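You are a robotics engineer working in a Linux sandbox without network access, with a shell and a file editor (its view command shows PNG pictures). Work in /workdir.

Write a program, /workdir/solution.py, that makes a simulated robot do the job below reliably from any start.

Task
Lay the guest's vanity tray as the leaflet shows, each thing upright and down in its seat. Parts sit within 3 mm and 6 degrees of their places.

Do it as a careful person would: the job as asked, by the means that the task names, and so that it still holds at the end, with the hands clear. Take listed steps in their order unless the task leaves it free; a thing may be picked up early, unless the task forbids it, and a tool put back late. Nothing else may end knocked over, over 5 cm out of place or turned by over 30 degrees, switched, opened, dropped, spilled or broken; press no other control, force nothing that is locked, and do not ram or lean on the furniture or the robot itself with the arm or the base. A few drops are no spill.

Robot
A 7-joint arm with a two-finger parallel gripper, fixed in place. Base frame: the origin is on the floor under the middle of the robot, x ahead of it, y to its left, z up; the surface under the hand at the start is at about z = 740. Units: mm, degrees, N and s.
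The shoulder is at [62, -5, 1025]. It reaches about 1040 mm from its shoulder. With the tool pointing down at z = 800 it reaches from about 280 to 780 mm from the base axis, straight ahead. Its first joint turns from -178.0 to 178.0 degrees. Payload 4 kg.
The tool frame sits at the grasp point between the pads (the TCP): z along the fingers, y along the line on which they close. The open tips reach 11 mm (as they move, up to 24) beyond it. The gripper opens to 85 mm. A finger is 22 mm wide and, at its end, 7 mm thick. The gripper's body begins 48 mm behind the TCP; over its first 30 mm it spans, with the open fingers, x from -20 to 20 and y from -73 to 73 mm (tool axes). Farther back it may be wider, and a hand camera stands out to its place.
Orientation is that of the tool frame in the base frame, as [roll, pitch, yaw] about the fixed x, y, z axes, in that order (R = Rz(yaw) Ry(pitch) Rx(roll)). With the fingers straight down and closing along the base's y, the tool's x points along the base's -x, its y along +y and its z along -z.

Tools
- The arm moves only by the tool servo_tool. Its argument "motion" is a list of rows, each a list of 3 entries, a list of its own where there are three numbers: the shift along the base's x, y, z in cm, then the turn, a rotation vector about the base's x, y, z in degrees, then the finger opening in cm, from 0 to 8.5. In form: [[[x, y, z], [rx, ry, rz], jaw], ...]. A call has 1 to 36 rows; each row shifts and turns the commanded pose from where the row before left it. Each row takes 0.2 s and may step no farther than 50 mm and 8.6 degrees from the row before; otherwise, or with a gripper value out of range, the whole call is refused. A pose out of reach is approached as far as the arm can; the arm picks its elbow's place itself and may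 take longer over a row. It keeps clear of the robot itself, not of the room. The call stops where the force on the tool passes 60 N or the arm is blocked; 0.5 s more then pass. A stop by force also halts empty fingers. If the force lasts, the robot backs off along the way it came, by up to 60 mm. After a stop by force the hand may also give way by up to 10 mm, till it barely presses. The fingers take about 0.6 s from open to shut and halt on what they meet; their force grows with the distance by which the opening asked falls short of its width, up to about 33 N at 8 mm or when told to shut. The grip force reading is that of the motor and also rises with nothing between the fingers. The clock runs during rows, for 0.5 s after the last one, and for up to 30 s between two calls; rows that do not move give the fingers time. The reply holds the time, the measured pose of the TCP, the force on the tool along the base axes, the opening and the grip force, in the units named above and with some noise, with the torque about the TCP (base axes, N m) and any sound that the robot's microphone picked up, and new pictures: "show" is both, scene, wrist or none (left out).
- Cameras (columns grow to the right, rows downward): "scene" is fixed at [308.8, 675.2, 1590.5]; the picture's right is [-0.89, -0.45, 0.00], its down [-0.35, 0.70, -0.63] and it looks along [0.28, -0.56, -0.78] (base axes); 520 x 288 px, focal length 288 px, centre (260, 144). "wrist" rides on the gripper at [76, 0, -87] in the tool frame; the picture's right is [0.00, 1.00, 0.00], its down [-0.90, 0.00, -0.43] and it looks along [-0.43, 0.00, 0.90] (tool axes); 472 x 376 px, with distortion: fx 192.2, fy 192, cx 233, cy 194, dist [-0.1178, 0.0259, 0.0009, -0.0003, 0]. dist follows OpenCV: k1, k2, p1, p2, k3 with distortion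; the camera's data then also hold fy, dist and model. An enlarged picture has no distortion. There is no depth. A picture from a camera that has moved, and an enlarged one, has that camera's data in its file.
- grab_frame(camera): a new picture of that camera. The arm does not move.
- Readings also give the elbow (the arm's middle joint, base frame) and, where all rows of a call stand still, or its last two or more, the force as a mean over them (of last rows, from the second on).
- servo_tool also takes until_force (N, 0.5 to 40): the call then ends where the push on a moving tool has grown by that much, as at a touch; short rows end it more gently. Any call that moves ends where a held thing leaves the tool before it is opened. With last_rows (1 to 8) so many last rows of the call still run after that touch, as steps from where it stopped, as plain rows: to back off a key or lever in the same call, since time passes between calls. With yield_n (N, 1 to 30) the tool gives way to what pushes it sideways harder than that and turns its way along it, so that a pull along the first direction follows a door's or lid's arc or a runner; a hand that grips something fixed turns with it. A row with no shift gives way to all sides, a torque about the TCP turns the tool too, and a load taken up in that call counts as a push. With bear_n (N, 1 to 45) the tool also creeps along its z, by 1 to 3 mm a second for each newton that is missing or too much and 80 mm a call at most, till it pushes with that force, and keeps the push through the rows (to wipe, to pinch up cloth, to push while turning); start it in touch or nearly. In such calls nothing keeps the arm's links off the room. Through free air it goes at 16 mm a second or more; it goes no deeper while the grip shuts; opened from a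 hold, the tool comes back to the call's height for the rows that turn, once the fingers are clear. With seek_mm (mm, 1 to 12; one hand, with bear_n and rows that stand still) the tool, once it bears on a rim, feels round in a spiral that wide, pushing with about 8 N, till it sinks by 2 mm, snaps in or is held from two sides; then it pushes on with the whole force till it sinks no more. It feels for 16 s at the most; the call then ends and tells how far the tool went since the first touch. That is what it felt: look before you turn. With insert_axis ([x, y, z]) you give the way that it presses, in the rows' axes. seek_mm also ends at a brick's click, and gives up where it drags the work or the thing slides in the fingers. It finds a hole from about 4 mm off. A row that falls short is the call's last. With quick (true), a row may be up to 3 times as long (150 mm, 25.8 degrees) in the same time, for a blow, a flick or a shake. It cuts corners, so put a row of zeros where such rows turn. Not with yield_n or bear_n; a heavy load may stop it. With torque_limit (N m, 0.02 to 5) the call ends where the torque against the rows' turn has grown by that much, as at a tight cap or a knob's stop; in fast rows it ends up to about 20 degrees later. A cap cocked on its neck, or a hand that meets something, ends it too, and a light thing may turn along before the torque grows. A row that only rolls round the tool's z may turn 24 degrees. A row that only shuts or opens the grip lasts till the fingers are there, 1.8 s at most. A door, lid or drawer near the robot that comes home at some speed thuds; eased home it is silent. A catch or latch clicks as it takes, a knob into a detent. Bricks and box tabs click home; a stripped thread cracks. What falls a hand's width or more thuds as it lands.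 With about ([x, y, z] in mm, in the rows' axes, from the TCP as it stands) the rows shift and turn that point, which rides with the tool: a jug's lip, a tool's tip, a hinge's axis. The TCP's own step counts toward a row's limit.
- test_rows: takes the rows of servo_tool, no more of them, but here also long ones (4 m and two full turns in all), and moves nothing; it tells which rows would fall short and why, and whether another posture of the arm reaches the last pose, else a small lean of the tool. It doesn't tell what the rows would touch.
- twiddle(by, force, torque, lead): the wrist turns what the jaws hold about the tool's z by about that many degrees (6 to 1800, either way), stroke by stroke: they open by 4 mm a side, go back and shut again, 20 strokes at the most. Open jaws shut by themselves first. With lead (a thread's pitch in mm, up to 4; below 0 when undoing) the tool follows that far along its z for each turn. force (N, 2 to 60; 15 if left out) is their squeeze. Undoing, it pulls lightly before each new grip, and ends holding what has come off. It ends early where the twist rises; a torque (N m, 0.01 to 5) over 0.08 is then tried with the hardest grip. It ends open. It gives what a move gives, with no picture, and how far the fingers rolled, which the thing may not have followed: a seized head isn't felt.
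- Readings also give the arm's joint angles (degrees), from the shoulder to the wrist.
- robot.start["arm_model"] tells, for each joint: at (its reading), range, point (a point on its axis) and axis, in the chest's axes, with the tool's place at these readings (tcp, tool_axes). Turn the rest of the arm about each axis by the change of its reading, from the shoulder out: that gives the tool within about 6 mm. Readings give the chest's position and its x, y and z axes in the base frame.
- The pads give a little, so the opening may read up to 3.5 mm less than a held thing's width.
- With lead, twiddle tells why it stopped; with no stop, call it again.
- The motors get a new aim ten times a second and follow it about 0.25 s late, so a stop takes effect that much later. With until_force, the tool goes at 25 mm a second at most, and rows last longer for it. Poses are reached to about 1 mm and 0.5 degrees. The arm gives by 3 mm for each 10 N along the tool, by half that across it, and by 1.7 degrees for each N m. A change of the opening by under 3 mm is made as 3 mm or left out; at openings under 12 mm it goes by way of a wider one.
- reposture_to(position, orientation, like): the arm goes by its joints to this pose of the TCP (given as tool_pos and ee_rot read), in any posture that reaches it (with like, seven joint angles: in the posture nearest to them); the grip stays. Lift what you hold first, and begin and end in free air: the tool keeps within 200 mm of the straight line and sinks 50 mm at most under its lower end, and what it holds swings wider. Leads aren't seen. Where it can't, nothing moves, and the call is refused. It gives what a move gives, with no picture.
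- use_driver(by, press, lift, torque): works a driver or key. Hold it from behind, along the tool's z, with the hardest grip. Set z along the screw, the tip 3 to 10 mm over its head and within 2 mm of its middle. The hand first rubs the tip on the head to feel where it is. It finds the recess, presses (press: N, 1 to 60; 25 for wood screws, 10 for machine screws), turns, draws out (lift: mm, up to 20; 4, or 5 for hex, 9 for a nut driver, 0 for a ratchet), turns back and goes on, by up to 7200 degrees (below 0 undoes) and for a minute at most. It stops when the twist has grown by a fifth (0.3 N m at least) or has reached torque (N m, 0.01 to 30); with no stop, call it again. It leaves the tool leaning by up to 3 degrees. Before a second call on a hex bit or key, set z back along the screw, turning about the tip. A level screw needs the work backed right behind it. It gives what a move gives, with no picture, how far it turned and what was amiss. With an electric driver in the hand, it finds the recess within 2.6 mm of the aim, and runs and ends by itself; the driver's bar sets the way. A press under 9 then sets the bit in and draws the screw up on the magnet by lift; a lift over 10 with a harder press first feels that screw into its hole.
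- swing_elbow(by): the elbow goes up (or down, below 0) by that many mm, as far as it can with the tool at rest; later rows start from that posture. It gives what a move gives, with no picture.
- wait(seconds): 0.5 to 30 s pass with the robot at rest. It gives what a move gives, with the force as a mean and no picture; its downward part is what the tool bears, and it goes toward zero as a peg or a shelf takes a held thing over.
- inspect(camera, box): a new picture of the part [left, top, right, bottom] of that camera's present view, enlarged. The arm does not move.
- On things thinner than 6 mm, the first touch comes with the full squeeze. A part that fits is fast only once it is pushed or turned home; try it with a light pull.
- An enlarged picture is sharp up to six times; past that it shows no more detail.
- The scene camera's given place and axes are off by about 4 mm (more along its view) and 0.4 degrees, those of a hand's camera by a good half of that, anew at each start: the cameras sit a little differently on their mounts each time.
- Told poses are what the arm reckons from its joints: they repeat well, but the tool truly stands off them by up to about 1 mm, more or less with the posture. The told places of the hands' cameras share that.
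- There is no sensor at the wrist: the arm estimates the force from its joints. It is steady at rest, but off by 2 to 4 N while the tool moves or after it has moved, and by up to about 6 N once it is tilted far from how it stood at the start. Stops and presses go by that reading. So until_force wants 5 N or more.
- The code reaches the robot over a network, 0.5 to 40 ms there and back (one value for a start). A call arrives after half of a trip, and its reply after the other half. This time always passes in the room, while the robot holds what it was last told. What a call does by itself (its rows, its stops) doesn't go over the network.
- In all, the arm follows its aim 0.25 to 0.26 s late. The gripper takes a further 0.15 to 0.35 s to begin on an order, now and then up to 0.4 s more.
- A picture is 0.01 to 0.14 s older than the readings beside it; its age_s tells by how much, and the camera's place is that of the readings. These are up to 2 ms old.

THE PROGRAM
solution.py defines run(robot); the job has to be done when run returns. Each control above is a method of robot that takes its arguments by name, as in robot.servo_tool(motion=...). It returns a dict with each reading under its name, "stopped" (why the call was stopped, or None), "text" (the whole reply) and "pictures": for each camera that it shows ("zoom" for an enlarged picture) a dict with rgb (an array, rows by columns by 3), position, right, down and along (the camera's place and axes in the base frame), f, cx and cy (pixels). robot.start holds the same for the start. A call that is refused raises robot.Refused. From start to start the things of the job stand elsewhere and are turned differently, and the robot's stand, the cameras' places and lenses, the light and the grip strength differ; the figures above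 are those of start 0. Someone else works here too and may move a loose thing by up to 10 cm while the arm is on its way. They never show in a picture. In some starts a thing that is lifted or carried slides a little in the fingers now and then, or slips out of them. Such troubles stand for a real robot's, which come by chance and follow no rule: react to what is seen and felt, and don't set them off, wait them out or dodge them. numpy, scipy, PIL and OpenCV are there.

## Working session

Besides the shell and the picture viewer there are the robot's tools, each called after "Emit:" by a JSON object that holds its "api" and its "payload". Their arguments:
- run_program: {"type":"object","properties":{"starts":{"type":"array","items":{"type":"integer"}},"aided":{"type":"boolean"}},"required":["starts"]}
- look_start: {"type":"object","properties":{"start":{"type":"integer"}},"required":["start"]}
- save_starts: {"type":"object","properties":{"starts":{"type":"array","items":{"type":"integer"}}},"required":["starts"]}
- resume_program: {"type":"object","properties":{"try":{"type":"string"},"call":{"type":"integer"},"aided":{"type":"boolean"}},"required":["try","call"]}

Start 0 reads:
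t: 0.0
tool_pos: [463.0, -94.9, 1014.1]
ee_rot: [-180.0, 0.0, -179.9]
force: [0.0, 0.0, 0.0]
ft_torque: [0.0, 0.0, 0.0]
opening: 85.2
grip_force: 0.0
joint angles: [18.4, 18.8, 43.4, 94.4, -13.5, 72.1, -152.3]
elbow: [194.9, 38.1, 1422.1]
chest position: [0.0, 0.0, 1025.0]
chest axes: [[1.0, 0.0004, 0.0], [-0.0004, 1.0, 0.0], [0.0, 0.0, 1.0]]
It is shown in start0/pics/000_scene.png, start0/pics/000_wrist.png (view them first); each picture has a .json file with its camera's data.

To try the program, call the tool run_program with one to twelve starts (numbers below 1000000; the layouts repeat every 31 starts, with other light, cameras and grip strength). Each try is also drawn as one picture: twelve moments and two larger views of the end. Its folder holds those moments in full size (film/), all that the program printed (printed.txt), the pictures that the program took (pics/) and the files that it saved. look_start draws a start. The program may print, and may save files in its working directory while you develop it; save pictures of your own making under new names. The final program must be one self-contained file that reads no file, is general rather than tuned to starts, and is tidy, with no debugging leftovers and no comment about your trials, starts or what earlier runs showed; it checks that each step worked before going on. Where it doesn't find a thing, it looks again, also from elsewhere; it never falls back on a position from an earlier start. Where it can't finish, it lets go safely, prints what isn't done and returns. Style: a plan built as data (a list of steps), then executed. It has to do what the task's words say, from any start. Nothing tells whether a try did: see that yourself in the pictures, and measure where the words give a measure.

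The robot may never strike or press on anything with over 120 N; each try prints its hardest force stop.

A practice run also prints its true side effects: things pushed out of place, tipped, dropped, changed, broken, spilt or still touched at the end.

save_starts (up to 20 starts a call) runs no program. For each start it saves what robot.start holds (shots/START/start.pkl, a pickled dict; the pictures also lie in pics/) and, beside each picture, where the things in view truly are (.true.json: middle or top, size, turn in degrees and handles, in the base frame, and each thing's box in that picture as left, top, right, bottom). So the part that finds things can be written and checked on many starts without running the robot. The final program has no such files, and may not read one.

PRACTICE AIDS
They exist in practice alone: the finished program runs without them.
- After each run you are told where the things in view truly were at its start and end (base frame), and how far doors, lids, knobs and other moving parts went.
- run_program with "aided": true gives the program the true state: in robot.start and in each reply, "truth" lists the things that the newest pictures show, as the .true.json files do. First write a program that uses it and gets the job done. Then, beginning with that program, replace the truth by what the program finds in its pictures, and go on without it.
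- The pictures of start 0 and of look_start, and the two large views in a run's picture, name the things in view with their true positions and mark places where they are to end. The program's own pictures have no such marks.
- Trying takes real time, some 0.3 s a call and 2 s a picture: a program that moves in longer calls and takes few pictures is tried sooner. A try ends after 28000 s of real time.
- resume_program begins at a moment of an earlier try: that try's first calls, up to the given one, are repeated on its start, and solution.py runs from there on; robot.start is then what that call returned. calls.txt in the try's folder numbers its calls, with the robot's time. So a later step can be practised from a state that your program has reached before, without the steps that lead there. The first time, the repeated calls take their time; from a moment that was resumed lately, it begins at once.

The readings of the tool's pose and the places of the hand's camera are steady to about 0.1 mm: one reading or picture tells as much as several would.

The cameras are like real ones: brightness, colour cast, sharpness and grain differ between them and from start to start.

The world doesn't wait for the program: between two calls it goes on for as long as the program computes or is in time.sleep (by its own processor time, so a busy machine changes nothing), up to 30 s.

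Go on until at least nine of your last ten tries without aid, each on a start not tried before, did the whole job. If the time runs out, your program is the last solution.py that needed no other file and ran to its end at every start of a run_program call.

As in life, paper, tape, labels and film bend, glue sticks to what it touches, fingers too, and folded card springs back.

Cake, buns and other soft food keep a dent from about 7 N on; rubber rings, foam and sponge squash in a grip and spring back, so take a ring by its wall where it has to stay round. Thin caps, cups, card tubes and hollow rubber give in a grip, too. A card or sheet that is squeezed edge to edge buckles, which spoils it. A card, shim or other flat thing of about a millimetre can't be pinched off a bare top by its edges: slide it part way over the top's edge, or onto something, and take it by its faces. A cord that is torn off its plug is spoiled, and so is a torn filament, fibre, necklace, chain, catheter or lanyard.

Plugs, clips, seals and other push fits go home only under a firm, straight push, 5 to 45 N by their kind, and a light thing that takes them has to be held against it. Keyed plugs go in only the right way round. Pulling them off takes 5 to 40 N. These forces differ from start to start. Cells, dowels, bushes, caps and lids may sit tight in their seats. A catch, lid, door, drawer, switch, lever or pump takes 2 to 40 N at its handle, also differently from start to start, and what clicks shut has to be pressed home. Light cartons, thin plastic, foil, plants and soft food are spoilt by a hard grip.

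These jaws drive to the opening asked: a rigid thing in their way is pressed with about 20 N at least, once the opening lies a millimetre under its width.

```bash
cd /workdir; ls -laR . | head -50; cat start0/pics/*.json; nproc; free -g; python3 -c "import cv2,scipy,numpy;print(cv2.__version__,scipy.__version__,numpy.__version__)"
```

```text
.:
total 16
drwxr-xr-x  4 agent agent 4096 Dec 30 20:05 .
drwxr-xr-x 22 root  root  4096 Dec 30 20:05 ..
drwxr-xr-x  2 agent agent 4096 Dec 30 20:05 pics
drwxr-xr-x  3 agent agent 4096 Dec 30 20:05 start0

./pics:
total 8
drwxr-xr-x 2 agent agent 4096 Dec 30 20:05 .
drwxr-xr-x 4 agent agent 4096 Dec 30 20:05 ..

./start0:
total 12
drwxr-xr-x 3 agent agent 4096 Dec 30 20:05 .
drwxr-xr-x 4 agent agent 4096 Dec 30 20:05 ..
drwxr-xr-x 2 agent agent 4096 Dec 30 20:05 pics

./start0/pics:
total 500
drwxr-xr-x 2 agent agent   4096 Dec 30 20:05 .
drwxr-xr-x 3 agent agent   4096 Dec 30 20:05 ..
-rw-r--r-- 1 agent agent    196 Jan  1  1970 000_scene.json
-rw-r--r-- 1 agent agent 226732 Jan  1  1970 000_scene.png
-rw-r--r-- 1 agent agent    273 Jan  1  1970 000_wrist.json
-rw-r--r-- 1 agent agent 266201 Jan  1  1970 000_wrist.png
{"position": [308.8, 675.2, 1590.5], "right": [-0.8939, -0.4483, 0.0], "down": [-0.3489, 0.6956, -0.628], "along": [0.2815, -0.5614, -0.7782], "f": 287.7, "cx": 260.0, "cy": 144.0, "age_s": 0.026}{"position": [387.4, -94.8, 1100.9], "right": [-0.0021, 1.0, -0.0001], "down": [0.9023, 0.0019, 0.4311], "along": [0.4311, 0.0008, -0.9023], "f": 192.2, "cx": 233.0, "cy": 194.0, "fy": 192.0, "dist": [-0.1178, 0.0259, 0.0009, -0.0003, 0], "model": "radial", "age_s": 0.031}2
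               total        used        free      shared  buff/cache   available
Mem:               3           0           3           0           0           3
Swap:              0           0           0
4.12.0 1.16.1 2.3.5
```

View /workdir/start0/pics/000_scene.png

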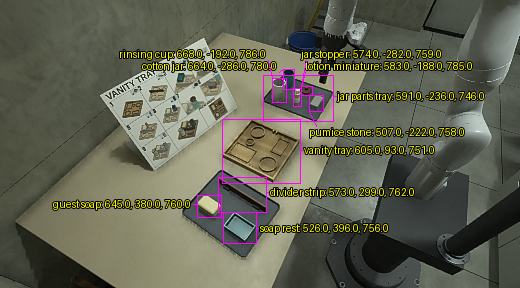

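View /workdir/start0/pics/000_wrist.png

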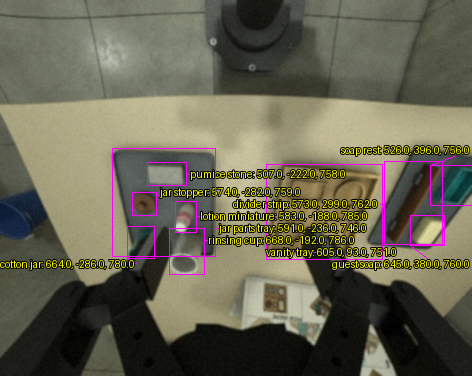

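Emit:
{"api": "save_starts", "payload": {"starts": [0,1,2,3,4,5,6,7,8,9,10,11,12,13,14,15,16,17,18,19]}}

```text
shots/0: start.pkl, pics/000_scene.true.json, pics/000_wrist.true.json
shots/1: start.pkl, pics/000_scene.true.json, pics/000_wrist.true.json
shots/2: start.pkl, pics/000_scene.true.json, pics/000_wrist.true.json
shots/3: start.pkl, pics/000_scene.true.json, pics/000_wrist.true.json
shots/4: start.pkl, pics/000_scene.true.json, pics/000_wrist.true.json
shots/5: start.pkl, pics/000_scene.true.json, pics/000_wrist.true.json
shots/6: start.pkl, pics/000_scene.true.json, pics/000_wrist.true.json
shots/7: start.pkl, pics/000_scene.true.json, pics/000_wrist.true.json
shots/8: start.pkl, pics/000_scene.true.json, pics/000_wrist.true.json
shots/9: start.pkl, pics/000_scene.true.json, pics/000_wrist.true.json
shots/10: start.pkl, pics/000_scene.true.json, pics/000_wrist.true.json
shots/11: start.pkl, pics/000_scene.true.json, pics/000_wrist.true.json
shots/12: start.pkl, pics/000_scene.true.json, pics/000_wrist.true.json
shots/13: start.pkl, pics/000_scene.true.json, pics/000_wrist.true.json
shots/14: start.pkl, pics/000_scene.true.json, pics/000_wrist.true.json
shots/15: start.pkl, pics/000_scene.true.json, pics/000_wrist.true.json
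shots/16: start.pkl, pics/000_scene.true.json, pics/000_wrist.true.json
shots/17: start.pkl, pics/000_scene.true.json, pics/000_wrist.true.json
shots/18: start.pkl, pics/000_scene.true.json, pics/000_wrist.true.json
shots/19: start.pkl, pics/000_scene.true.json, pics/000_wrist.true.json
```

Emit:
{"api": "look_start", "payload": {"start": 1}}

```text
t: 0.0
tool_pos: [329.8, 302.1, 1035.5]
ee_rot: [180.0, 0.0, 180.0]
force: [0.0, 0.0, 0.0]
ft_torque: [0.0, 0.0, 0.0]
opening: 85.1
grip_force: 0.1
joint angles: [42.7, 14.5, -6.9, 91.8, 1.8, 73.9, 130.1]
elbow: [140.9, 67.1, 1432.1]
chest position: [0.0, 0.1, 1025.0]
chest axes: [[1.0, 0.0, 0.0], [0.0, 1.0, 0.0], [0.0, 0.0, 1.0]]
pictures: runs/002_start1/pics/000_scene.png, runs/002_start1/pics/000_wrist.png
```

```bash
cd /workdir; ls -R shots/0 runs; cat shots/0/pics/000_scene.true.json; echo; cat shots/0/pics/000_wrist.true.json; echo; python3 -c "
import pickle
d=pickle.load(open('shots/0/start.pkl','rb'))
for k,v in d.items():
    if k!='pictures': print(k, repr(v))
for k,v in d['pictures'].items():
    print(k,{a:(b if a!='rgb' else b.shape) for a,b in v.items()})
"
```

```text
runs:
002_start1

runs/002_start1:
pics

runs/002_start1/pics:
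000_scene.json
000_scene.png
000_wrist.json
000_wrist.png

shots/0:
pics
start.pkl

shots/0/pics:
000_scene.json
000_scene.png
000_scene.true.json
000_wrist.json
000_wrist.png
000_wrist.true.json
{"time_s": 0.0, "things": [{"name": "vanity tray", "centre": [605.0, 93.0, 751.0], "size": [204.0, 214.0, 22.0], "yaw": -94.0, "tilt": 0, "foot_top_z": [740.0, 762.0], "box": [222, 119, 300, 183]}, {"name": "divider strip", "centre": [573.0, 299.0, 762.0], "size": [188.0, 6.0, 36.0], "yaw": 172.0, "tilt": 0, "foot_top_z": [744.0, 780.0], "box": [218, 177, 266, 212]}, {"name": "soap rest", "centre": [526.0, 396.0, 756.0], "size": [54.0, 80.0, 24.0], "yaw": -98.0, "tilt": 0, "foot_top_z": [744.0, 768.0], "box": [223, 212, 256, 243]}, {"name": "guest soap", "centre": [645.0, 380.0, 760.0], "size": [42.0, 68.0, 32.0], "yaw": -98.0, "tilt": 0, "foot_top_z": [744.0, 776.0], "box": [197, 195, 221, 217]}, {"name": "lotion miniature", "centre": [583.0, -188.0, 785.0], "size": [26.0, 26.0, 82.0], "yaw": -93.0, "tilt": 0, "foot_top_z": [744.0, 826.0], "box": [293, 88, 301, 106]}, {"name": "cotton jar", "centre": [664.0, -286.0, 780.0], "size": [48.0, 48.0, 72.0], "yaw": -93.0, "tilt": 0, "foot_top_z": [744.0, 816.0], "box": [283, 69, 294, 89]}, {"name": "jar stopper", "centre": [574.0, -282.0, 759.0], "size": [49.0, 49.0, 30.0], "yaw": -93.0, "tilt": 0, "foot_top_z": [744.0, 774.0], "box": [301, 86, 312, 95]}, {"name": "pumice stone", "centre": [507.0, -222.0, 758.0], "size": [66.0, 36.0, 28.0], "yaw": -93.0, "tilt": 0, "foot_top_z": [744.0, 772.0], "box": [309, 95, 323, 111]}, {"name": "rinsing cup", "centre": [668.0, -192.0, 786.0], "size": [56.0, 56.0, 85.0], "yaw": -93.0, "tilt": 0, "foot_top_z": [744.0, 829.0], "box": [272, 78, 286, 102]}, {"name": "jar parts tray", "centre": [591.0,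 -236.0, 746.0], "size": [200.0, 250.0, 13.0], "yaw": -93.0, "tilt": 0, "foot_top_z": [740.0, 753.0], "box": [263, 75, 333, 121]}]}
{"time_s": 0.0, "things": [{"name": "vanity tray", "centre": [605.0, 93.0, 751.0], "size": [204.0, 214.0, 22.0], "yaw": -94.0, "tilt": 0, "foot_top_z": [740.0, 762.0], "box": [266, 164, 382, 259]}, {"name": "divider strip", "centre": [573.0, 299.0, 762.0], "size": [188.0, 6.0, 36.0], "yaw": 172.0, "tilt": 0, "foot_top_z": [744.0, 780.0], "box": [384, 161, 442, 244]}, {"name": "soap rest", "centre": [526.0, 396.0, 756.0], "size": [54.0, 80.0, 24.0], "yaw": -98.0, "tilt": 0, "foot_top_z": [744.0, 768.0], "box": [430, 165, 478, 205]}, {"name": "guest soap", "centre": [645.0, 380.0, 760.0], "size": [42.0, 68.0, 32.0], "yaw": -98.0, "tilt": 0, "foot_top_z": [744.0, 776.0], "box": [410, 215, 444, 245]}, {"name": "lotion miniature", "centre": [583.0, -188.0, 785.0], "size": [26.0, 26.0, 82.0], "yaw": -93.0, "tilt": 0, "foot_top_z": [744.0, 826.0], "box": [175, 201, 196, 232]}, {"name": "cotton jar", "centre": [664.0, -286.0, 780.0], "size": [48.0, 48.0, 72.0], "yaw": -93.0, "tilt": 0, "foot_top_z": [744.0, 816.0], "box": [127, 226, 154, 258]}, {"name": "jar stopper", "centre": [574.0, -282.0, 759.0], "size": [49.0, 49.0, 30.0], "yaw": -93.0, "tilt": 0, "foot_top_z": [744.0, 774.0], "box": [132, 192, 156, 215]}, {"name": "pumice stone", "centre": [507.0, -222.0, 758.0], "size": [66.0, 36.0, 28.0], "yaw": -93.0, "tilt": 0, "foot_top_z": [744.0, 772.0], "box": [147, 162, 186, 185]}, {"name": "rinsing cup", "centre": [668.0, -192.0, 786.0], "size": [56.0, 56.0, 85.0], "yaw": -93.0, "tilt": 0, "foot_top_z": [744.0, 829.0], "box": [169, 228, 204, 274]}, {"name": "jar parts tray", "centre": [591.0, -236.0, 746.0], "size": [200.0, 250.0, 13.0], "yaw": -93.0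, "tilt": 0, "foot_top_z": [740.0, 753.0], "box": [112, 148, 215, 256]}]}
stopped None
text 't: 0.0\ntool_pos: [463.0, -94.9, 1014.1]\nee_rot: [-180.0, 0.0, -179.9]\nforce: [0.0, 0.0, 0.0]\nft_torque: [0.0, 0.0, 0.0]\nopening: 85.2\ngrip_force: 0.0\njoint angles: [18.4, 18.8, 43.4, 94.4, -13.5, 72.1, -152.3]\nelbow: [194.9, 38.1, 1422.1]\nchest position: [0.0, 0.0, 1025.0]\nchest axes: [[1.0, 0.0004, 0.0], [-0.0004, 1.0, 0.0], [0.0, 0.0, 1.0]]'
t 0.0
tool_pos [463.0, -94.9, 1014.1]
ee_rot [-180.0, 0.0, -179.9]
force [0.0, 0.0, 0.0]
ft_torque [0.0, 0.0, 0.0]
opening 85.2
grip_force 0.0
joint angles [18.4, 18.8, 43.4, 94.4, -13.5, 72.1, -152.3]
elbow [194.9, 38.1, 1422.1]
chest position [0.0, 0.0, 1025.0]
chest axes [[1.0, 0.0004, 0.0], [-0.0004, 1.0, 0.0], [0.0, 0.0, 1.0]]
arm_model {'at': [18.42, 18.84, 43.4, 94.42, -13.49, 72.1, -152.34], 'range': [[-175.0, 175.0], [-126.0, 126.0], [-175.0, 175.0], [2.0, 145.0], [-175.0, 175.0], [-117.0, 117.0], [-175.0, 175.0]], 'point': [[60.0, 0.0, -128.4], [61.7, -5.1, 0.0], [128.2, 10.3, 199.1], [195.1, 37.5, 396.8], [373.3, -48.7, 331.4], [462.7, -95.3, 298.9], [462.9, -95.2, 131.5]], 'axis': [[0.0, 0.0, 1.0], [-0.3161, 0.9487, 0.0], [-0.3063, -0.1021, -0.9464], [0.3873, 0.8948, -0.2219], [-0.8434, 0.4411, 0.3068], [0.4635, 0.8861, 0.0001], [-0.0005, 0.0001, 1.0]], 'slides': [False, False, False, False, False, False, False], 'tcp': [463.0, -95.2, -10.6], 'tool_axes': [[-1.0, -0.0008, -0.0005], [-0.0008, 1.0, -0.0001], [0.0005, -0.0001, -1.0]]}
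scene {'position': array([ 308.8,  675.2, 1590.5]), 'right': array([-0.8939, -0.4483,  0.    ]), 'down': array([-0.3489,  0.6956, -0.628 ]), 'along': array([ 0.2815, -0.5614, -0.7782]), 'f': 287.7, 'cx': 260.0, 'cy': 144.0, 'age_s': 0.026, 'rgb': (288, 520, 3)}
wrist {'position': array([ 387.4,  -94.8, 1100.9]), 'right': array([-2.1e-03,  1.0e+00, -1.0e-04]), 'down': array([0.9023, 0.0019, 0.4311]), 'along': array([ 4.311e-01,  8.000e-04, -9.023e-01]), 'f': 192.2, 'cx': 233.0, 'cy': 194.0, 'fy': 192.0, 'dist': array([-0.1178,  0.0259,  0.0009, -0.0003,  0.    ]), 'model': 'radial', 'age_s': 0.031, 'rgb': (376, 472, 3)}
```

View /workdir/runs/002_start1/pics/000_scene.png

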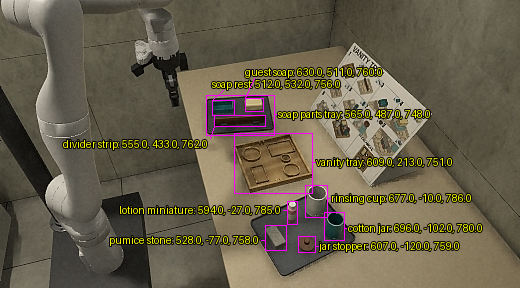

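```bash
cd /workdir; cat > solution.py <<'EOF'
import numpy as np
def run(robot):
    r=robot.inspect(camera="scene", box=[95,60,235,175])
    print(r['text'], {k:v for k,v in r['pictures']['zoom'].items() if k!='rgb'}, r['pictures']['zoom']['rgb'].shape)
    robot.inspect(camera="scene", box=[100,60,180,120])
    robot.inspect(camera="scene", box=[155,60,235,120])
    robot.inspect(camera="scene", box=[110,110,190,175])
    robot.inspect(camera="scene", box=[155,95,235,160])
    robot.inspect(camera="scene", box=[215,115,305,190])
    robot.inspect(camera="scene", box=[255,62,340,125])
    r=robot.inspect(camera="scene", box=[180,168,285,260])
    print(r['text'], {k:v for k,v in r['pictures']['zoom'].items() if k!='rgb'}, r['pictures']['zoom']['rgb'].shape)
    r=robot.inspect(camera="wrist", box=[0,0,472,376])
    print(r['text'], {k:v for k,v in r['pictures']['zoom'].items() if k!='rgb'}, r['pictures']['zoom']['rgb'].shape)
    r=robot.inspect(camera="wrist", box=[260,150,390,260])
    print(r['text'], {k:v for k,v in r['pictures']['zoom'].items() if k!='rgb'}, r['pictures']['zoom']['rgb'].shape)
    print([a for a in dir(robot) if not a.startswith('_')])
EOF
python3 - <<'EOF'
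import json
for s in range(20):
    d={}
    for c in ('scene','wrist'):
        for t in json.load(open(f'/workdir/shots/{s}/pics/000_{c}.true.json'))['things']:
            d[t['name']]=t
    print(s)
    for n,t in sorted(d.items()):
        print('   ',n,t['centre'],t['size'],t['yaw'],t['foot_top_z'], {k:v for k,v in t.items() if k not in ('name','centre','size','yaw','foot_top_z','box','tilt')})
EOF
```

```text
0
    cotton jar [664.0, -286.0, 780.0] [48.0, 48.0, 72.0] -93.0 [744.0, 816.0] {}
    divider strip [573.0, 299.0, 762.0] [188.0, 6.0, 36.0] 172.0 [744.0, 780.0] {}
    guest soap [645.0, 380.0, 760.0] [42.0, 68.0, 32.0] -98.0 [744.0, 776.0] {}
    jar parts tray [591.0, -236.0, 746.0] [200.0, 250.0, 13.0] -93.0 [740.0, 753.0] {}
    jar stopper [574.0, -282.0, 759.0] [49.0, 49.0, 30.0] -93.0 [744.0, 774.0] {}
    lotion miniature [583.0, -188.0, 785.0] [26.0, 26.0, 82.0] -93.0 [744.0, 826.0] {}
    pumice stone [507.0, -222.0, 758.0] [66.0, 36.0, 28.0] -93.0 [744.0, 772.0] {}
    rinsing cup [668.0, -192.0, 786.0] [56.0, 56.0, 85.0] -93.0 [744.0, 829.0] {}
    soap rest [526.0, 396.0, 756.0] [54.0, 80.0, 24.0] -98.0 [744.0, 768.0] {}
    vanity tray [605.0, 93.0, 751.0] [204.0, 214.0, 22.0] -94.0 [740.0, 762.0] {}
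1
    cotton jar [696.0, -102.0, 780.0] [48.0, 48.0, 72.0] -79.0 [744.0, 816.0] {}
    divider strip [555.0, 433.0, 762.0] [188.0, 6.0, 36.0] 170.0 [744.0, 780.0] {}
    guest soap [630.0, 511.0, 760.0] [42.0, 68.0, 32.0] -100.0 [744.0, 776.0] {}
    jar stopper [607.0, -120.0, 759.0] [49.0, 49.0, 30.0] -79.0 [744.0, 774.0] {}
    lotion miniature [594.0, -27.0, 785.0] [26.0, 26.0, 82.0] -79.0 [744.0, 826.0] {}
    pumice stone [528.0, -77.0, 758.0] [66.0, 36.0, 28.0] -79.0 [744.0, 772.0] {}
    rinsing cup [677.0, -10.0, 786.0] [56.0, 56.0, 85.0] -79.0 [744.0, 829.0] {}
    soap parts tray [565.0, 487.0, 748.0] [200.0, 250.0, 16.0] -100.0 [740.0, 756.0] {}
    soap rest [512.0, 532.0, 756.0] [54.0, 80.0, 24.0] -100.0 [744.0, 768.0] {}
    vanity tray [609.0, 213.0, 751.0] [204.0, 214.0, 22.0] -89.0 [740.0, 762.0] {}
2
    cotton jar [637.0, -219.0, 780.0] [48.0, 48.0, 72.0] -90.0 [744.0, 816.0] {}
    divider strip [525.0, 378.0, 762.0] [188.0, 6.0, 36.0] 171.0 [744.0, 780.0] {}
    guest soap [598.0, 457.0, 760.0] [42.0, 68.0, 32.0] -99.0 [744.0, 776.0] {}
    jar stopper [547.0, -220.0, 759.0] [49.0, 49.0, 30.0] -90.0 [744.0, 774.0] {}
    lotion miniature [552.0, -126.0, 785.0] [26.0, 26.0, 82.0] -90.0 [744.0, 826.0] {}
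    pumice stone [477.0, -163.0, 758.0] [66.0, 36.0, 28.0] -90.0 [744.0, 772.0] {}
    rinsing cup [637.0, -125.0, 786.0] [56.0, 56.0, 85.0] -90.0 [744.0, 829.0] {}
    soap parts tray [533.0, 432.0, 748.0] [200.0, 250.0, 16.0] -99.0 [740.0, 756.0] {}
    soap rest [480.0, 476.0, 756.0] [54.0, 80.0, 24.0] -99.0 [744.0, 768.0] {}
    vanity tray [544.0, 154.0, 751.0] [204.0, 214.0, 22.0] -98.0 [740.0, 762.0] {}
3
    cotton jar [769.0, -230.0, 780.0] [48.0, 48.0, 72.0] -84.0 [744.0, 816.0] {}
    divider strip [615.0, 351.0, 762.0] [188.0, 6.0, 36.0] 178.0 [744.0, 780.0] {}
    guest soap [678.0, 438.0, 760.0] [42.0, 68.0, 32.0] -92.0 [744.0, 776.0] {}
    jar parts tray [690.0, -190.0, 746.0] [200.0, 250.0, 13.0] -84.0 [740.0, 753.0] {}
    jar stopper [679.0, -238.0, 759.0] [49.0, 49.0, 30.0] -84.0 [744.0, 774.0] {}
    lotion miniature [675.0, -144.0, 785.0] [26.0, 26.0, 82.0] -84.0 [744.0, 826.0] {}
    pumice stone [604.0, -189.0, 758.0] [66.0, 36.0, 28.0] -84.0 [744.0, 772.0] {}
    rinsing cup [760.0, -136.0, 786.0] [56.0, 56.0, 85.0] -84.0 [744.0, 829.0] {}
    soap rest [558.0, 443.0, 756.0] [54.0, 80.0, 24.0] -92.0 [744.0, 768.0] {}
    vanity tray [639.0, 122.0, 751.0] [204.0, 214.0, 22.0] -85.0 [740.0, 762.0] {}
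4
    cotton jar [689.0, -308.0, 780.0] [48.0, 48.0, 72.0] -92.0 [744.0, 816.0] {}
    divider strip [602.0, 231.0, 762.0] [188.0, 6.0, 36.0] -159.0 [744.0, 780.0] {}
    guest soap [626.0, 336.0, 760.0] [42.0, 68.0, 32.0] -69.0 [744.0, 776.0] {}
    jar parts tray [616.0, -258.0, 746.0] [200.0, 250.0, 13.0] -92.0 [740.0, 753.0] {}
    jar stopper [599.0, -304.0, 759.0] [49.0, 49.0, 30.0] -92.0 [744.0, 774.0] {}
    lotion miniature [608.0, -210.0, 785.0] [26.0, 26.0, 82.0] -92.0 [744.0, 826.0] {}
    pumice stone [532.0, -244.0, 758.0] [66.0, 36.0, 28.0] -92.0 [744.0, 772.0] {}
    rinsing cup [693.0, -214.0, 786.0] [56.0, 56.0, 85.0] -92.0 [744.0, 829.0] {}
    soap rest [514.0, 293.0, 756.0] [54.0, 80.0, 24.0] -69.0 [744.0, 768.0] {}
    vanity tray [608.0, 17.0, 751.0] [204.0, 214.0, 22.0] -91.0 [740.0, 762.0] {}
5
    cotton jar [671.0, -244.0, 780.0] [48.0, 48.0, 72.0] -79.0 [744.0, 816.0] {}
    divider strip [573.0, 298.0, 762.0] [188.0, 6.0, 36.0] 178.0 [744.0, 780.0] {}
    guest soap [637.0, 386.0, 760.0] [42.0, 68.0, 32.0] -92.0 [744.0, 776.0] {}
    jar parts tray [588.0, -213.0, 746.0] [200.0, 250.0, 13.0] -79.0 [740.0, 753.0] {}
    jar stopper [583.0, -262.0, 759.0] [49.0, 49.0, 30.0] -79.0 [744.0, 774.0] {}
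    lotion miniature [569.0, -168.0, 785.0] [26.0, 26.0, 82.0] -79.0 [744.0, 826.0] {}
    pumice stone [503.0, -219.0, 758.0] [66.0, 36.0, 28.0] -79.0 [744.0, 772.0] {}
    rinsing cup [653.0, -152.0, 786.0] [56.0, 56.0, 85.0] -79.0 [744.0, 829.0] {}
    soap rest [517.0, 390.0, 756.0] [54.0, 80.0, 24.0] -92.0 [744.0, 768.0] {}
    vanity tray [605.0, 103.0, 751.0] [204.0, 214.0, 22.0] -74.0 [740.0, 762.0] {}
6
    cotton jar [659.0, -273.0, 780.0] [48.0, 48.0, 72.0] -101.0 [744.0, 816.0] {}
    divider strip [561.0, 288.0, 762.0] [188.0, 6.0, 36.0] -173.0 [744.0, 780.0] {}
    guest soap [609.0, 385.0, 760.0] [42.0, 68.0, 32.0] -83.0 [744.0, 776.0] {}
    jar parts tray [594.0, -213.0, 746.0] [200.0, 250.0, 13.0] -101.0 [740.0, 753.0] {}
    jar stopper [570.0, -256.0, 759.0] [49.0, 49.0, 30.0] -101.0 [744.0, 774.0] {}
    lotion miniature [592.0, -165.0, 785.0] [26.0, 26.0, 82.0] -101.0 [744.0, 826.0] {}
    pumice stone [512.0, -188.0, 758.0] [66.0, 36.0, 28.0] -101.0 [744.0, 772.0] {}
    rinsing cup [676.0, -181.0, 786.0] [56.0, 56.0, 85.0] -101.0 [744.0, 829.0] {}
    soap rest [490.0, 369.0, 756.0] [54.0, 80.0, 24.0] -83.0 [744.0, 768.0] {}
    vanity tray [591.0, 73.0, 751.0] [204.0, 214.0, 22.0] -73.0 [740.0, 762.0] {}
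    vanity tray leaflet [931.0, -24.0, 873.0] [420.0, 193.0, 265.0] -109.0 [740.0, 1005.0] {}
7
    cotton jar [684.0, -117.0, 780.0] [48.0, 48.0, 72.0] -87.0 [744.0, 816.0] {}
    divider strip [588.0, 374.0, 762.0] [188.0, 6.0, 36.0] -177.0 [744.0, 780.0] {}
    guest soap [643.0, 467.0, 760.0] [42.0, 68.0, 32.0] -87.0 [744.0, 776.0] {}
    jar parts tray [606.0, -75.0, 746.0] [200.0, 250.0, 13.0] -87.0 [740.0, 753.0] {}
    jar stopper [594.0, -123.0, 759.0] [49.0, 49.0, 30.0] -87.0 [744.0, 774.0] {}
    lotion miniature [593.0, -28.0, 785.0] [26.0, 26.0, 82.0] -87.0 [744.0, 826.0] {}
    pumice stone [521.0, -70.0, 758.0] [66.0, 36.0, 28.0] -87.0 [744.0, 772.0] {}
    rinsing cup [678.0, -23.0, 786.0] [56.0, 56.0, 85.0] -87.0 [744.0, 829.0] {}
    soap rest [524.0, 460.0, 756.0] [54.0, 80.0, 24.0] -87.0 [744.0, 768.0] {}
    vanity tray [585.0, 190.0, 751.0] [204.0, 214.0, 22.0] -92.0 [740.0, 762.0] {}
8
    cotton jar [639.0, -144.0, 780.0] [48.0, 48.0, 72.0] -70.0 [744.0, 816.0] {}
    divider strip [472.0, 384.0, 762.0] [188.0, 6.0, 36.0] 161.0 [744.0, 780.0] {}
    guest soap [557.0, 450.0, 760.0] [42.0, 68.0, 32.0] -109.0 [744.0, 776.0] {}
    jar parts tray [553.0, -125.0, 746.0] [200.0, 250.0, 13.0] -70.0 [740.0, 753.0] {}
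    jar stopper [555.0, -174.0, 759.0] [49.0, 49.0, 30.0] -70.0 [744.0, 774.0] {}
    lotion miniature [528.0, -84.0, 785.0] [26.0, 26.0, 82.0] -70.0 [744.0, 826.0] {}
    pumice stone [470.0, -144.0, 758.0] [66.0, 36.0, 28.0] -70.0 [744.0, 772.0] {}
    rinsing cup [608.0, -56.0, 786.0] [56.0, 56.0, 85.0] -70.0 [744.0, 829.0] {}
    soap parts tray [489.0, 436.0, 748.0] [200.0, 250.0, 16.0] -109.0 [740.0, 756.0] {}
    soap rest [444.0, 489.0, 756.0] [54.0, 80.0, 24.0] -109.0 [744.0, 768.0] {}
    vanity tray [561.0, 165.0, 751.0] [204.0, 214.0, 22.0] -97.0 [740.0, 762.0] {}
    vanity tray leaflet [915.0, 268.0, 873.0] [420.0, 193.0, 265.0] -107.0 [740.0, 1005.0] {}
9
    cotton jar [668.0, -118.0, 780.0] [48.0, 48.0, 72.0] -106.0 [744.0, 816.0] {}
    divider strip [578.0, 463.0, 762.0] [188.0, 6.0, 36.0] -174.0 [744.0, 780.0] {}
    guest soap [629.0, 559.0, 760.0] [42.0, 68.0, 32.0] -84.0 [744.0, 776.0] {}
    jar stopper [581.0, -94.0, 759.0] [49.0, 49.0, 30.0] -106.0 [744.0, 774.0] {}
    lotion miniature [611.0, -5.0, 785.0] [26.0, 26.0, 82.0] -106.0 [744.0, 826.0] {}
    pumice stone [529.0, -21.0, 758.0] [66.0, 36.0, 28.0] -106.0 [744.0, 772.0] {}
    rinsing cup [693.0, -28.0, 786.0] [56.0, 56.0, 85.0] -106.0 [744.0, 829.0] {}
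    soap parts tray [573.0, 518.0, 748.0] [200.0, 250.0, 16.0] -84.0 [740.0, 756.0] {}
    soap rest [509.0, 547.0, 756.0] [54.0, 80.0, 24.0] -84.0 [744.0, 768.0] {}
    vanity tray [608.0, 221.0, 751.0] [204.0, 214.0, 22.0] -99.0 [740.0, 762.0] {}
10
    cotton jar [654.0, -198.0, 780.0] [48.0, 48.0, 72.0] -99.0 [744.0, 816.0] {}
    divider strip [568.0, 333.0, 762.0] [188.0, 6.0, 36.0] 171.0 [744.0, 780.0] {}
    guest soap [642.0, 412.0, 760.0] [42.0, 68.0, 32.0] -99.0 [744.0, 776.0] {}
    jar parts tray [588.0, -140.0, 746.0] [200.0, 250.0, 13.0] -99.0 [740.0, 753.0] {}
    jar stopper [566.0, -184.0, 759.0] [49.0, 49.0, 30.0] -99.0 [744.0, 774.0] {}
    lotion miniature [585.0, -92.0, 785.0] [26.0, 26.0, 82.0] -99.0 [744.0, 826.0] {}
    pumice stone [505.0, -116.0, 758.0] [66.0, 36.0, 28.0] -99.0 [744.0, 772.0] {}
    rinsing cup [669.0, -105.0, 786.0] [56.0, 56.0, 85.0] -99.0 [744.0, 829.0] {}
    soap rest [524.0, 432.0, 756.0] [54.0, 80.0, 24.0] -99.0 [744.0, 768.0] {}
    vanity tray [610.0, 130.0, 751.0] [204.0, 214.0, 22.0] -92.0 [740.0, 762.0] {}
11
    cotton jar [715.0, -269.0, 780.0] [48.0, 48.0, 72.0] -88.0 [744.0, 816.0] {}
    divider strip [679.0, 263.0, 762.0] [188.0, 6.0, 36.0] -154.0 [744.0, 780.0] {}
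    guest soap [694.0, 370.0, 760.0] [42.0, 68.0, 32.0] -64.0 [744.0, 776.0] {}
    jar stopper [625.0, -273.0, 759.0] [49.0, 49.0, 30.0] -88.0 [744.0, 774.0] {}
    lotion miniature [626.0, -179.0, 785.0] [26.0, 26.0, 82.0] -88.0 [744.0, 826.0] {}
    pumice stone [553.0, -219.0, 758.0] [66.0, 36.0, 28.0] -88.0 [744.0, 772.0] {}
    rinsing cup [711.0, -175.0, 786.0] [56.0, 56.0, 85.0] -88.0 [744.0, 829.0] {}
    soap parts tray [655.0, 313.0, 748.0] [200.0, 250.0, 16.0] -64.0 [740.0, 756.0] {}
    soap rest [586.0, 318.0, 756.0] [54.0, 80.0, 24.0] -64.0 [744.0, 768.0] {}
    vanity tray [662.0, 14.0, 751.0] [204.0, 214.0, 22.0] -94.0 [740.0, 762.0] {}
12
    cotton jar [633.0, -174.0, 780.0] [48.0, 48.0, 72.0] -86.0 [744.0, 816.0] {}
    divider strip [498.0, 335.0, 762.0] [188.0, 6.0, 36.0] -169.0 [744.0, 780.0] {}
    guest soap [540.0, 435.0, 760.0] [42.0, 68.0, 32.0] -79.0 [744.0, 776.0] {}
    jar stopper [543.0, -180.0, 759.0] [49.0, 49.0, 30.0] -86.0 [744.0, 774.0] {}
    lotion miniature [541.0, -86.0, 785.0] [26.0, 26.0, 82.0] -86.0 [744.0, 826.0] {}
    pumice stone [469.0, -128.0, 758.0] [66.0, 36.0, 28.0] -86.0 [744.0, 772.0] {}
    rinsing cup [626.0, -80.0, 786.0] [56.0, 56.0, 85.0] -86.0 [744.0, 829.0] {}
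    soap parts tray [488.0, 388.0, 748.0] [200.0, 250.0, 16.0] -79.0 [740.0, 756.0] {}
    soap rest [422.0, 411.0, 756.0] [54.0, 80.0, 24.0] -79.0 [744.0, 768.0] {}
    vanity tray [543.0, 135.0, 751.0] [204.0, 214.0, 22.0] -88.0 [740.0, 762.0] {}
13
    cotton jar [804.0, -156.0, 780.0] [48.0, 48.0, 72.0] -75.0 [744.0, 816.0] {}
    divider strip [640.0, 317.0, 762.0] [188.0, 6.0, 36.0] -176.0 [744.0, 780.0] {}
    guest soap [693.0, 412.0, 760.0] [42.0, 68.0, 32.0] -86.0 [744.0, 776.0] {}
    jar parts tray [720.0, -130.0, 746.0] [200.0, 250.0, 13.0] -75.0 [740.0, 753.0] {}
    jar stopper [717.0, -179.0, 759.0] [49.0, 49.0, 30.0] -75.0 [744.0, 774.0] {}
    lotion miniature [698.0, -87.0, 785.0] [26.0, 26.0, 82.0] -75.0 [744.0, 826.0] {}
    pumice stone [635.0, -143.0, 758.0] [66.0, 36.0, 28.0] -75.0 [744.0, 772.0] {}
    rinsing cup [780.0, -65.0, 786.0] [56.0, 56.0, 85.0] -75.0 [744.0, 829.0] {}
    soap rest [573.0, 402.0, 756.0] [54.0, 80.0, 24.0] -86.0 [744.0, 768.0] {}
    vanity tray [718.0, 125.0, 751.0] [204.0, 214.0, 22.0] -89.0 [740.0, 762.0] {}
14
    cotton jar [709.0, -183.0, 780.0] [48.0, 48.0, 72.0] -80.0 [744.0, 816.0] {}
    divider strip [551.0, 305.0, 762.0] [188.0, 6.0, 36.0] 179.0 [744.0, 780.0] {}
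    guest soap [613.0, 394.0, 760.0] [42.0, 68.0, 32.0] -91.0 [744.0, 776.0] {}
    jar stopper [621.0, -198.0, 759.0] [49.0, 49.0, 30.0] -80.0 [744.0, 774.0] {}
    lotion miniature [610.0, -104.0, 785.0] [26.0, 26.0, 82.0] -80.0 [744.0, 826.0] {}
    pumice stone [542.0, -153.0, 758.0] [66.0, 36.0, 28.0] -80.0 [744.0, 772.0] {}
    rinsing cup [694.0, -90.0, 786.0] [56.0, 56.0, 85.0] -80.0 [744.0, 829.0] {}
    soap parts tray [552.0, 360.0, 748.0] [200.0, 250.0, 16.0] -91.0 [740.0, 756.0] {}
    soap rest [493.0, 395.0, 756.0] [54.0, 80.0, 24.0] -91.0 [744.0, 768.0] {}
    vanity tray [587.0, 120.0, 751.0] [204.0, 214.0, 22.0] -94.0 [740.0, 762.0] {}
15
    cotton jar [789.0, -217.0, 780.0] [48.0, 48.0, 72.0] -81.0 [744.0, 816.0] {}
    divider strip [645.0, 339.0, 762.0] [188.0, 6.0, 36.0] 161.0 [744.0, 780.0] {}
    guest soap [731.0, 405.0, 760.0] [42.0, 68.0, 32.0] -109.0 [744.0, 776.0] {}
    jar stopper [700.0, -231.0, 759.0] [49.0, 49.0, 30.0] -81.0 [744.0, 774.0] {}
    lotion miniature [690.0, -137.0, 785.0] [26.0, 26.0, 82.0] -81.0 [744.0, 826.0] {}
    pumice stone [622.0, -186.0, 758.0] [66.0, 36.0, 28.0] -81.0 [744.0, 772.0] {}
    rinsing cup [774.0, -124.0, 786.0] [56.0, 56.0, 85.0] -81.0 [744.0, 829.0] {}
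    soap rest [618.0, 444.0, 756.0] [54.0, 80.0, 24.0] -109.0 [744.0, 768.0] {}
    vanity tray [695.0, 97.0, 751.0] [204.0, 214.0, 22.0] -74.0 [740.0, 762.0] {}
16
    cotton jar [752.0, -269.0, 780.0] [48.0, 48.0, 72.0] -94.0 [744.0, 816.0] {}
    divider strip [587.0, 320.0, 762.0] [188.0, 6.0, 36.0] 158.0 [744.0, 780.0] {}
    guest soap [676.0, 381.0, 760.0] [42.0, 68.0, 32.0] -112.0 [744.0, 776.0] {}
    jar stopper [663.0, -263.0, 759.0] [49.0, 49.0, 30.0] -94.0 [744.0, 774.0] {}
    lotion miniature [674.0, -170.0, 785.0] [26.0, 26.0, 82.0] -94.0 [744.0, 826.0] {}
    pumice stone [596.0, -202.0, 758.0] [66.0, 36.0, 28.0] -94.0 [744.0, 772.0] {}
    rinsing cup [759.0, -175.0, 786.0] [56.0, 56.0, 85.0] -94.0 [744.0, 829.0] {}
    soap parts tray [608.0, 371.0, 748.0] [200.0, 250.0, 16.0] -112.0 [740.0, 756.0] {}
    soap rest [565.0, 426.0, 756.0] [54.0, 80.0, 24.0] -112.0 [744.0, 768.0] {}
    vanity tray [636.0, 104.0, 751.0] [204.0, 214.0, 22.0] -90.0 [740.0, 762.0] {}
17
    cotton jar [749.0, -164.0, 780.0] [48.0, 48.0, 72.0] -70.0 [744.0, 816.0] {}
    divider strip [581.0, 295.0, 762.0] [188.0, 6.0, 36.0] 178.0 [744.0, 780.0] {}
    guest soap [643.0, 383.0, 760.0] [42.0, 68.0, 32.0] -92.0 [744.0, 776.0] {}
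    jar stopper [665.0, -194.0, 759.0] [49.0, 49.0, 30.0] -70.0 [744.0, 774.0] {}
    lotion miniature [638.0, -104.0, 785.0] [26.0, 26.0, 82.0] -70.0 [744.0, 826.0] {}
    pumice stone [580.0, -164.0, 758.0] [66.0, 36.0, 28.0] -70.0 [744.0, 772.0] {}
    rinsing cup [718.0, -76.0, 786.0] [56.0, 56.0, 85.0] -70.0 [744.0, 829.0] {}
    soap parts tray [582.0, 350.0, 748.0] [200.0, 250.0, 16.0] -92.0 [740.0, 756.0] {}
    soap rest [523.0, 386.0, 756.0] [54.0, 80.0, 24.0] -92.0 [744.0, 768.0] {}
    vanity tray [635.0, 120.0, 751.0] [204.0, 214.0, 22.0] -90.0 [740.0, 762.0] {}
18
    cotton jar [744.0, -213.0, 780.0] [48.0, 48.0, 72.0] -84.0 [744.0, 816.0] {}
    divider strip [629.0, 317.0, 762.0] [188.0, 6.0, 36.0] -166.0 [744.0, 780.0] {}
    guest soap [665.0, 419.0, 760.0] [42.0, 68.0, 32.0] -76.0 [744.0, 776.0] {}
    jar stopper [655.0, -223.0, 759.0] [49.0, 49.0, 30.0] -84.0 [744.0, 774.0] {}
    lotion miniature [649.0, -129.0, 785.0] [26.0, 26.0, 82.0] -84.0 [744.0, 826.0] {}
    pumice stone [579.0, -174.0, 758.0] [66.0, 36.0, 28.0] -84.0 [744.0, 772.0] {}
    rinsing cup [734.0, -119.0, 786.0] [56.0, 56.0, 85.0] -84.0 [744.0, 829.0] {}
    soap parts tray [615.0, 370.0, 748.0] [200.0, 250.0, 16.0] -76.0 [740.0, 756.0] {}
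    soap rest [549.0, 389.0, 756.0] [54.0, 80.0, 24.0] -76.0 [744.0, 768.0] {}
    vanity tray [649.0, 85.0, 751.0] [204.0, 214.0, 22.0] -81.0 [740.0, 762.0] {}
19
    cotton jar [703.0, -238.0, 780.0] [48.0, 48.0, 72.0] -104.0 [744.0, 816.0] {}
    divider strip [651.0, 356.0, 762.0] [188.0, 6.0, 36.0] -171.0 [744.0, 780.0] {}
    guest soap [697.0, 454.0, 760.0] [42.0, 68.0, 32.0] -81.0 [744.0, 776.0] {}
    jar parts tray [642.0, -174.0, 746.0] [200.0, 250.0, 13.0] -104.0 [740.0, 753.0] {}
    jar stopper [615.0, -215.0, 759.0] [49.0, 49.0, 30.0] -104.0 [744.0, 774.0] {}
    lotion miniature [644.0, -126.0, 785.0] [26.0, 26.0, 82.0] -104.0 [744.0, 826.0] {}
    pumice stone [562.0, -143.0, 758.0] [66.0, 36.0, 28.0] -104.0 [744.0, 772.0] {}
    rinsing cup [726.0, -147.0, 786.0] [56.0, 56.0, 85.0] -104.0 [744.0, 829.0] {}
    soap rest [579.0, 436.0, 756.0] [54.0, 80.0, 24.0] -81.0 [744.0, 768.0] {}
    vanity tray [647.0, 138.0, 751.0] [204.0, 214.0, 22.0] -97.0 [740.0, 762.0] {}
```

Emit:
{"api": "run_program", "payload": {"starts": [0]}}

```text
start 0: the program ran to its end; ended at 0 s after 10 calls; force stops 0; side effects: none; picture: runs/003_start0/film.png
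truly, at the start (base frame, mm): vanity tray middle [605.0, 93.0, 751.0], turned -94.0 degrees; divider strip middle [573.0, 299.0, 762.0], turned 172.0 degrees; soap rest middle [526.0, 396.0, 756.0], turned -98.0 degrees; guest soap middle [645.0, 380.0, 760.0], turned -98.0 degrees; lotion miniature middle [583.0, -188.0, 785.0], turned -93.0 degrees; cotton jar middle [664.0, -286.0, 780.0], turned -93.0 degrees; jar stopper middle [574.0, -282.0, 759.0], turned -93.0 degrees; pumice stone middle [507.0, -222.0, 758.0], turned -93.0 degrees; rinsing cup middle [668.0, -192.0, 786.0], turned -93.0 degrees; jar parts tray middle [591.0, -236.0, 746.0], turned -93.0 degrees
truly, at the end (base frame, mm): vanity tray middle [605.0, 93.0, 751.0], turned -94.0 degrees; divider strip middle [573.0, 299.0, 762.0], turned 172.0 degrees; soap rest middle [526.0, 396.0, 756.0], turned -98.0 degrees; guest soap middle [645.0, 380.0, 760.0], turned -98.0 degrees; lotion miniature middle [583.0, -188.0, 785.0], turned -93.0 degrees; cotton jar middle [664.0, -286.0, 780.0], turned -93.0 degrees; jar stopper middle [574.0, -282.0, 759.0], turned -93.0 degrees; pumice stone middle [507.0, -222.0, 758.0], turned -93.0 degrees; rinsing cup middle [668.0, -192.0, 786.0], turned -93.0 degrees; jar parts tray middle [591.0, -236.0, 746.0], turned -93.0 degrees
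2.50 times; it has an f, cx and cy of its own {'position': array([ 308.8,  675.2, 1590.5]), 'right': array([-0.8939, -0.4483,  0.    ]), 'down': array([-0.3489,  0.6956, -0.628 ]), 'along': array([ 0.2815, -0.5614, -0.7782]), 'f': 720.4, 'cx': 497.9, 'cy': 210.4, 'age_s': 0.046} (288, 520, 3)
3.13 times; it has an f, cx and cy of its own {'position': array([ 308.8,  675.2, 1590.5]), 'right': array([-0.8939, -0.4483,  0.    ]), 'down': array([-0.3489,  0.6956, -0.628 ]), 'along': array([ 0.2815, -0.5614, -0.7782]), 'f': 900.6, 'cx': 346.1, 'cy': -75.1, 'age_s': 0.049} (288, 520, 3)
0.87 times; it has an f, cx and cy of its own {'position': array([ 387.3,  -95. , 1100.9]), 'right': array([-2.2e-03,  1.0e+00, -4.0e-04]), 'down': array([0.9023, 0.0022, 0.431 ]), 'along': array([ 4.310e-01,  6.000e-04, -9.023e-01]), 'f': 166.9, 'cx': 232.3, 'cy': 194.2, 'age_s': 0.021} (376, 472, 3)
3.13 times; it has an f, cx and cy of its own {'position': array([ 387.3,  -95. , 1100.9]), 'right': array([-2.2e-03,  1.0e+00, -4.0e-04]), 'down': array([0.9023, 0.0021, 0.431 ]), 'along': array([ 4.310e-01,  6.000e-04, -9.023e-01]), 'f': 601.0, 'cx': -75.6, 'cy': 150.4, 'age_s': 0.041} (376, 472, 3)
['Refused', 'start']
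```

```bash
cd /workdir; ls -R runs/003_start0; cat runs/003_start0/calls.txt
```

```text
runs/003_start0:
calls.txt
film
film.png
pics
printed.txt
solution.py

runs/003_start0/film:
00_0s.png
01_0s.png
02_0s.png
03_0s.png
04_0s.png
05_0s.png
06_0s.png
07_0s.png
08_0s.png
09_0s.png
10_0s.png
11_0s.png

runs/003_start0/pics:
000_scene.json
000_scene.png
000_wrist.json
000_wrist.png
001_zoom.json
001_zoom.png
002_zoom.json
002_zoom.png
003_zoom.json
003_zoom.png
004_zoom.json
004_zoom.png
005_zoom.json
005_zoom.png
006_zoom.json
006_zoom.png
007_zoom.json
007_zoom.png
008_zoom.json
008_zoom.png
009_zoom.json
009_zoom.png
010_zoom.json
010_zoom.png
1 0.0 s inspect
2 0.0 s inspect
3 0.0 s inspect
4 0.1 s inspect
5 0.1 s inspect
6 0.1 s inspect
7 0.1 s inspect
8 0.1 s inspect
9 0.1 s inspect
10 0.1 s inspect
```

View /workdir/runs/003_start0/film.png

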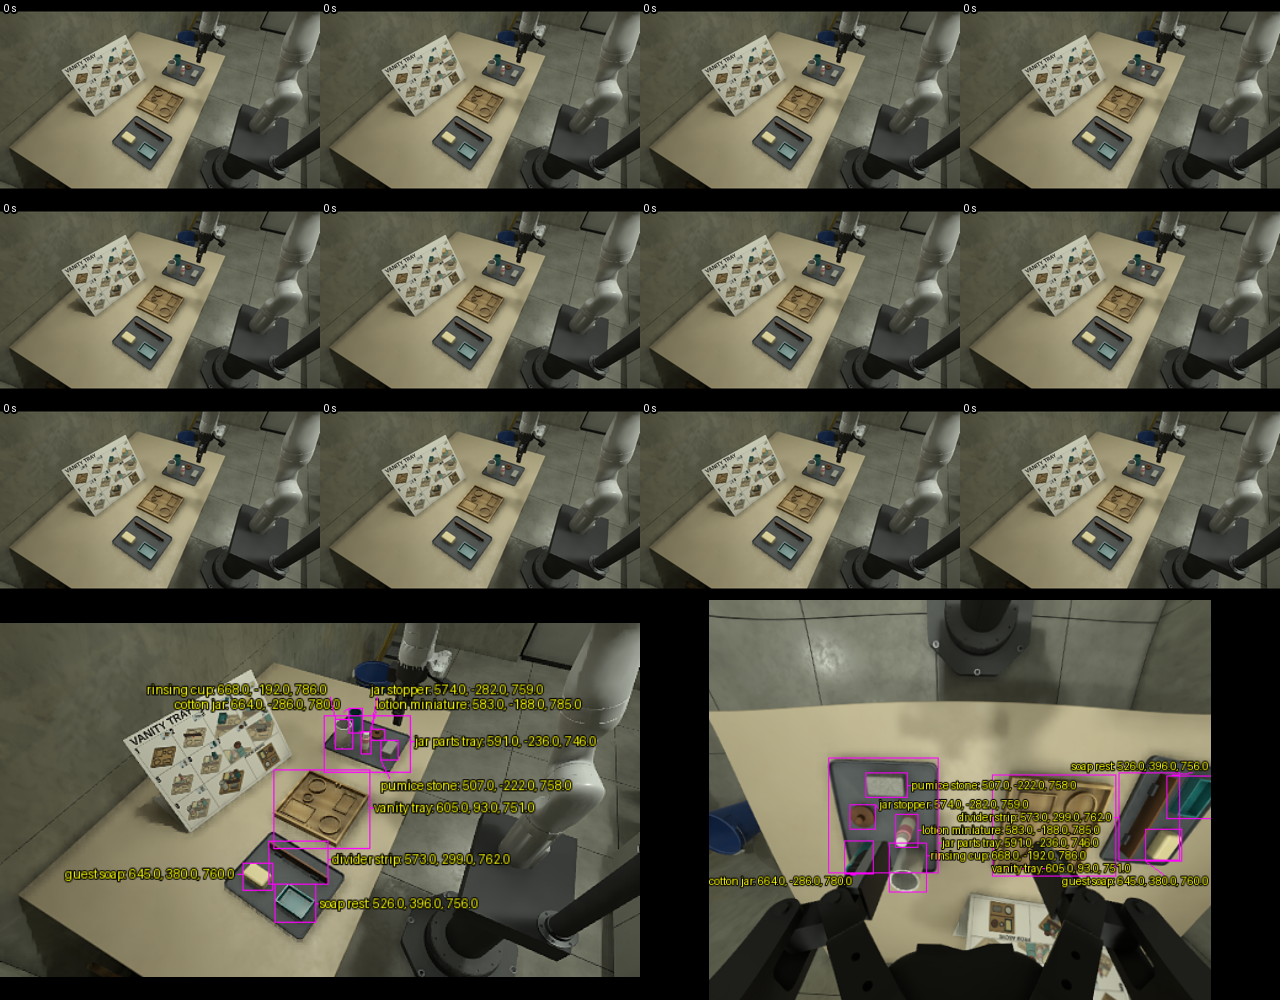

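```bash
cd /workdir; mkdir -p v; cat > mont.py <<'EOF'
import sys,cv2,numpy as np
# mont.py out cols scale files...
out=sys.argv[1]; cols=int(sys.argv[2]); sc=float(sys.argv[3])
ims=[cv2.imread(f) for f in sys.argv[4:]]
ims=[cv2.resize(i,None,fx=sc,fy=sc,interpolation=cv2.INTER_CUBIC if sc>1 else cv2.INTER_AREA) for i in ims]
for i,f in zip(ims,sys.argv[4:]):
    cv2.putText(i,'/'.join(f.replace('/pics','').split('/')[-2:])[:-4],(3,12),cv2.FONT_HERSHEY_SIMPLEX,0.4,(0,255,255),1)
h=max(i.shape[0] for i in ims); w=max(i.shape[1] for i in ims)
rows=(len(ims)+cols-1)//cols
M=np.zeros((rows*h,cols*w,3),np.uint8)
for k,i in enumerate(ims):
    M[k//cols*h:k//cols*h+i.shape[0],k%cols*w:k%cols*w+i.shape[1]]=i
cv2.imwrite(out,M)
EOF
python3 mont.py v/a.png 2 1.4 runs/003_start0/pics/00[1-8]_zoom.png
```

```text
(no output)
```

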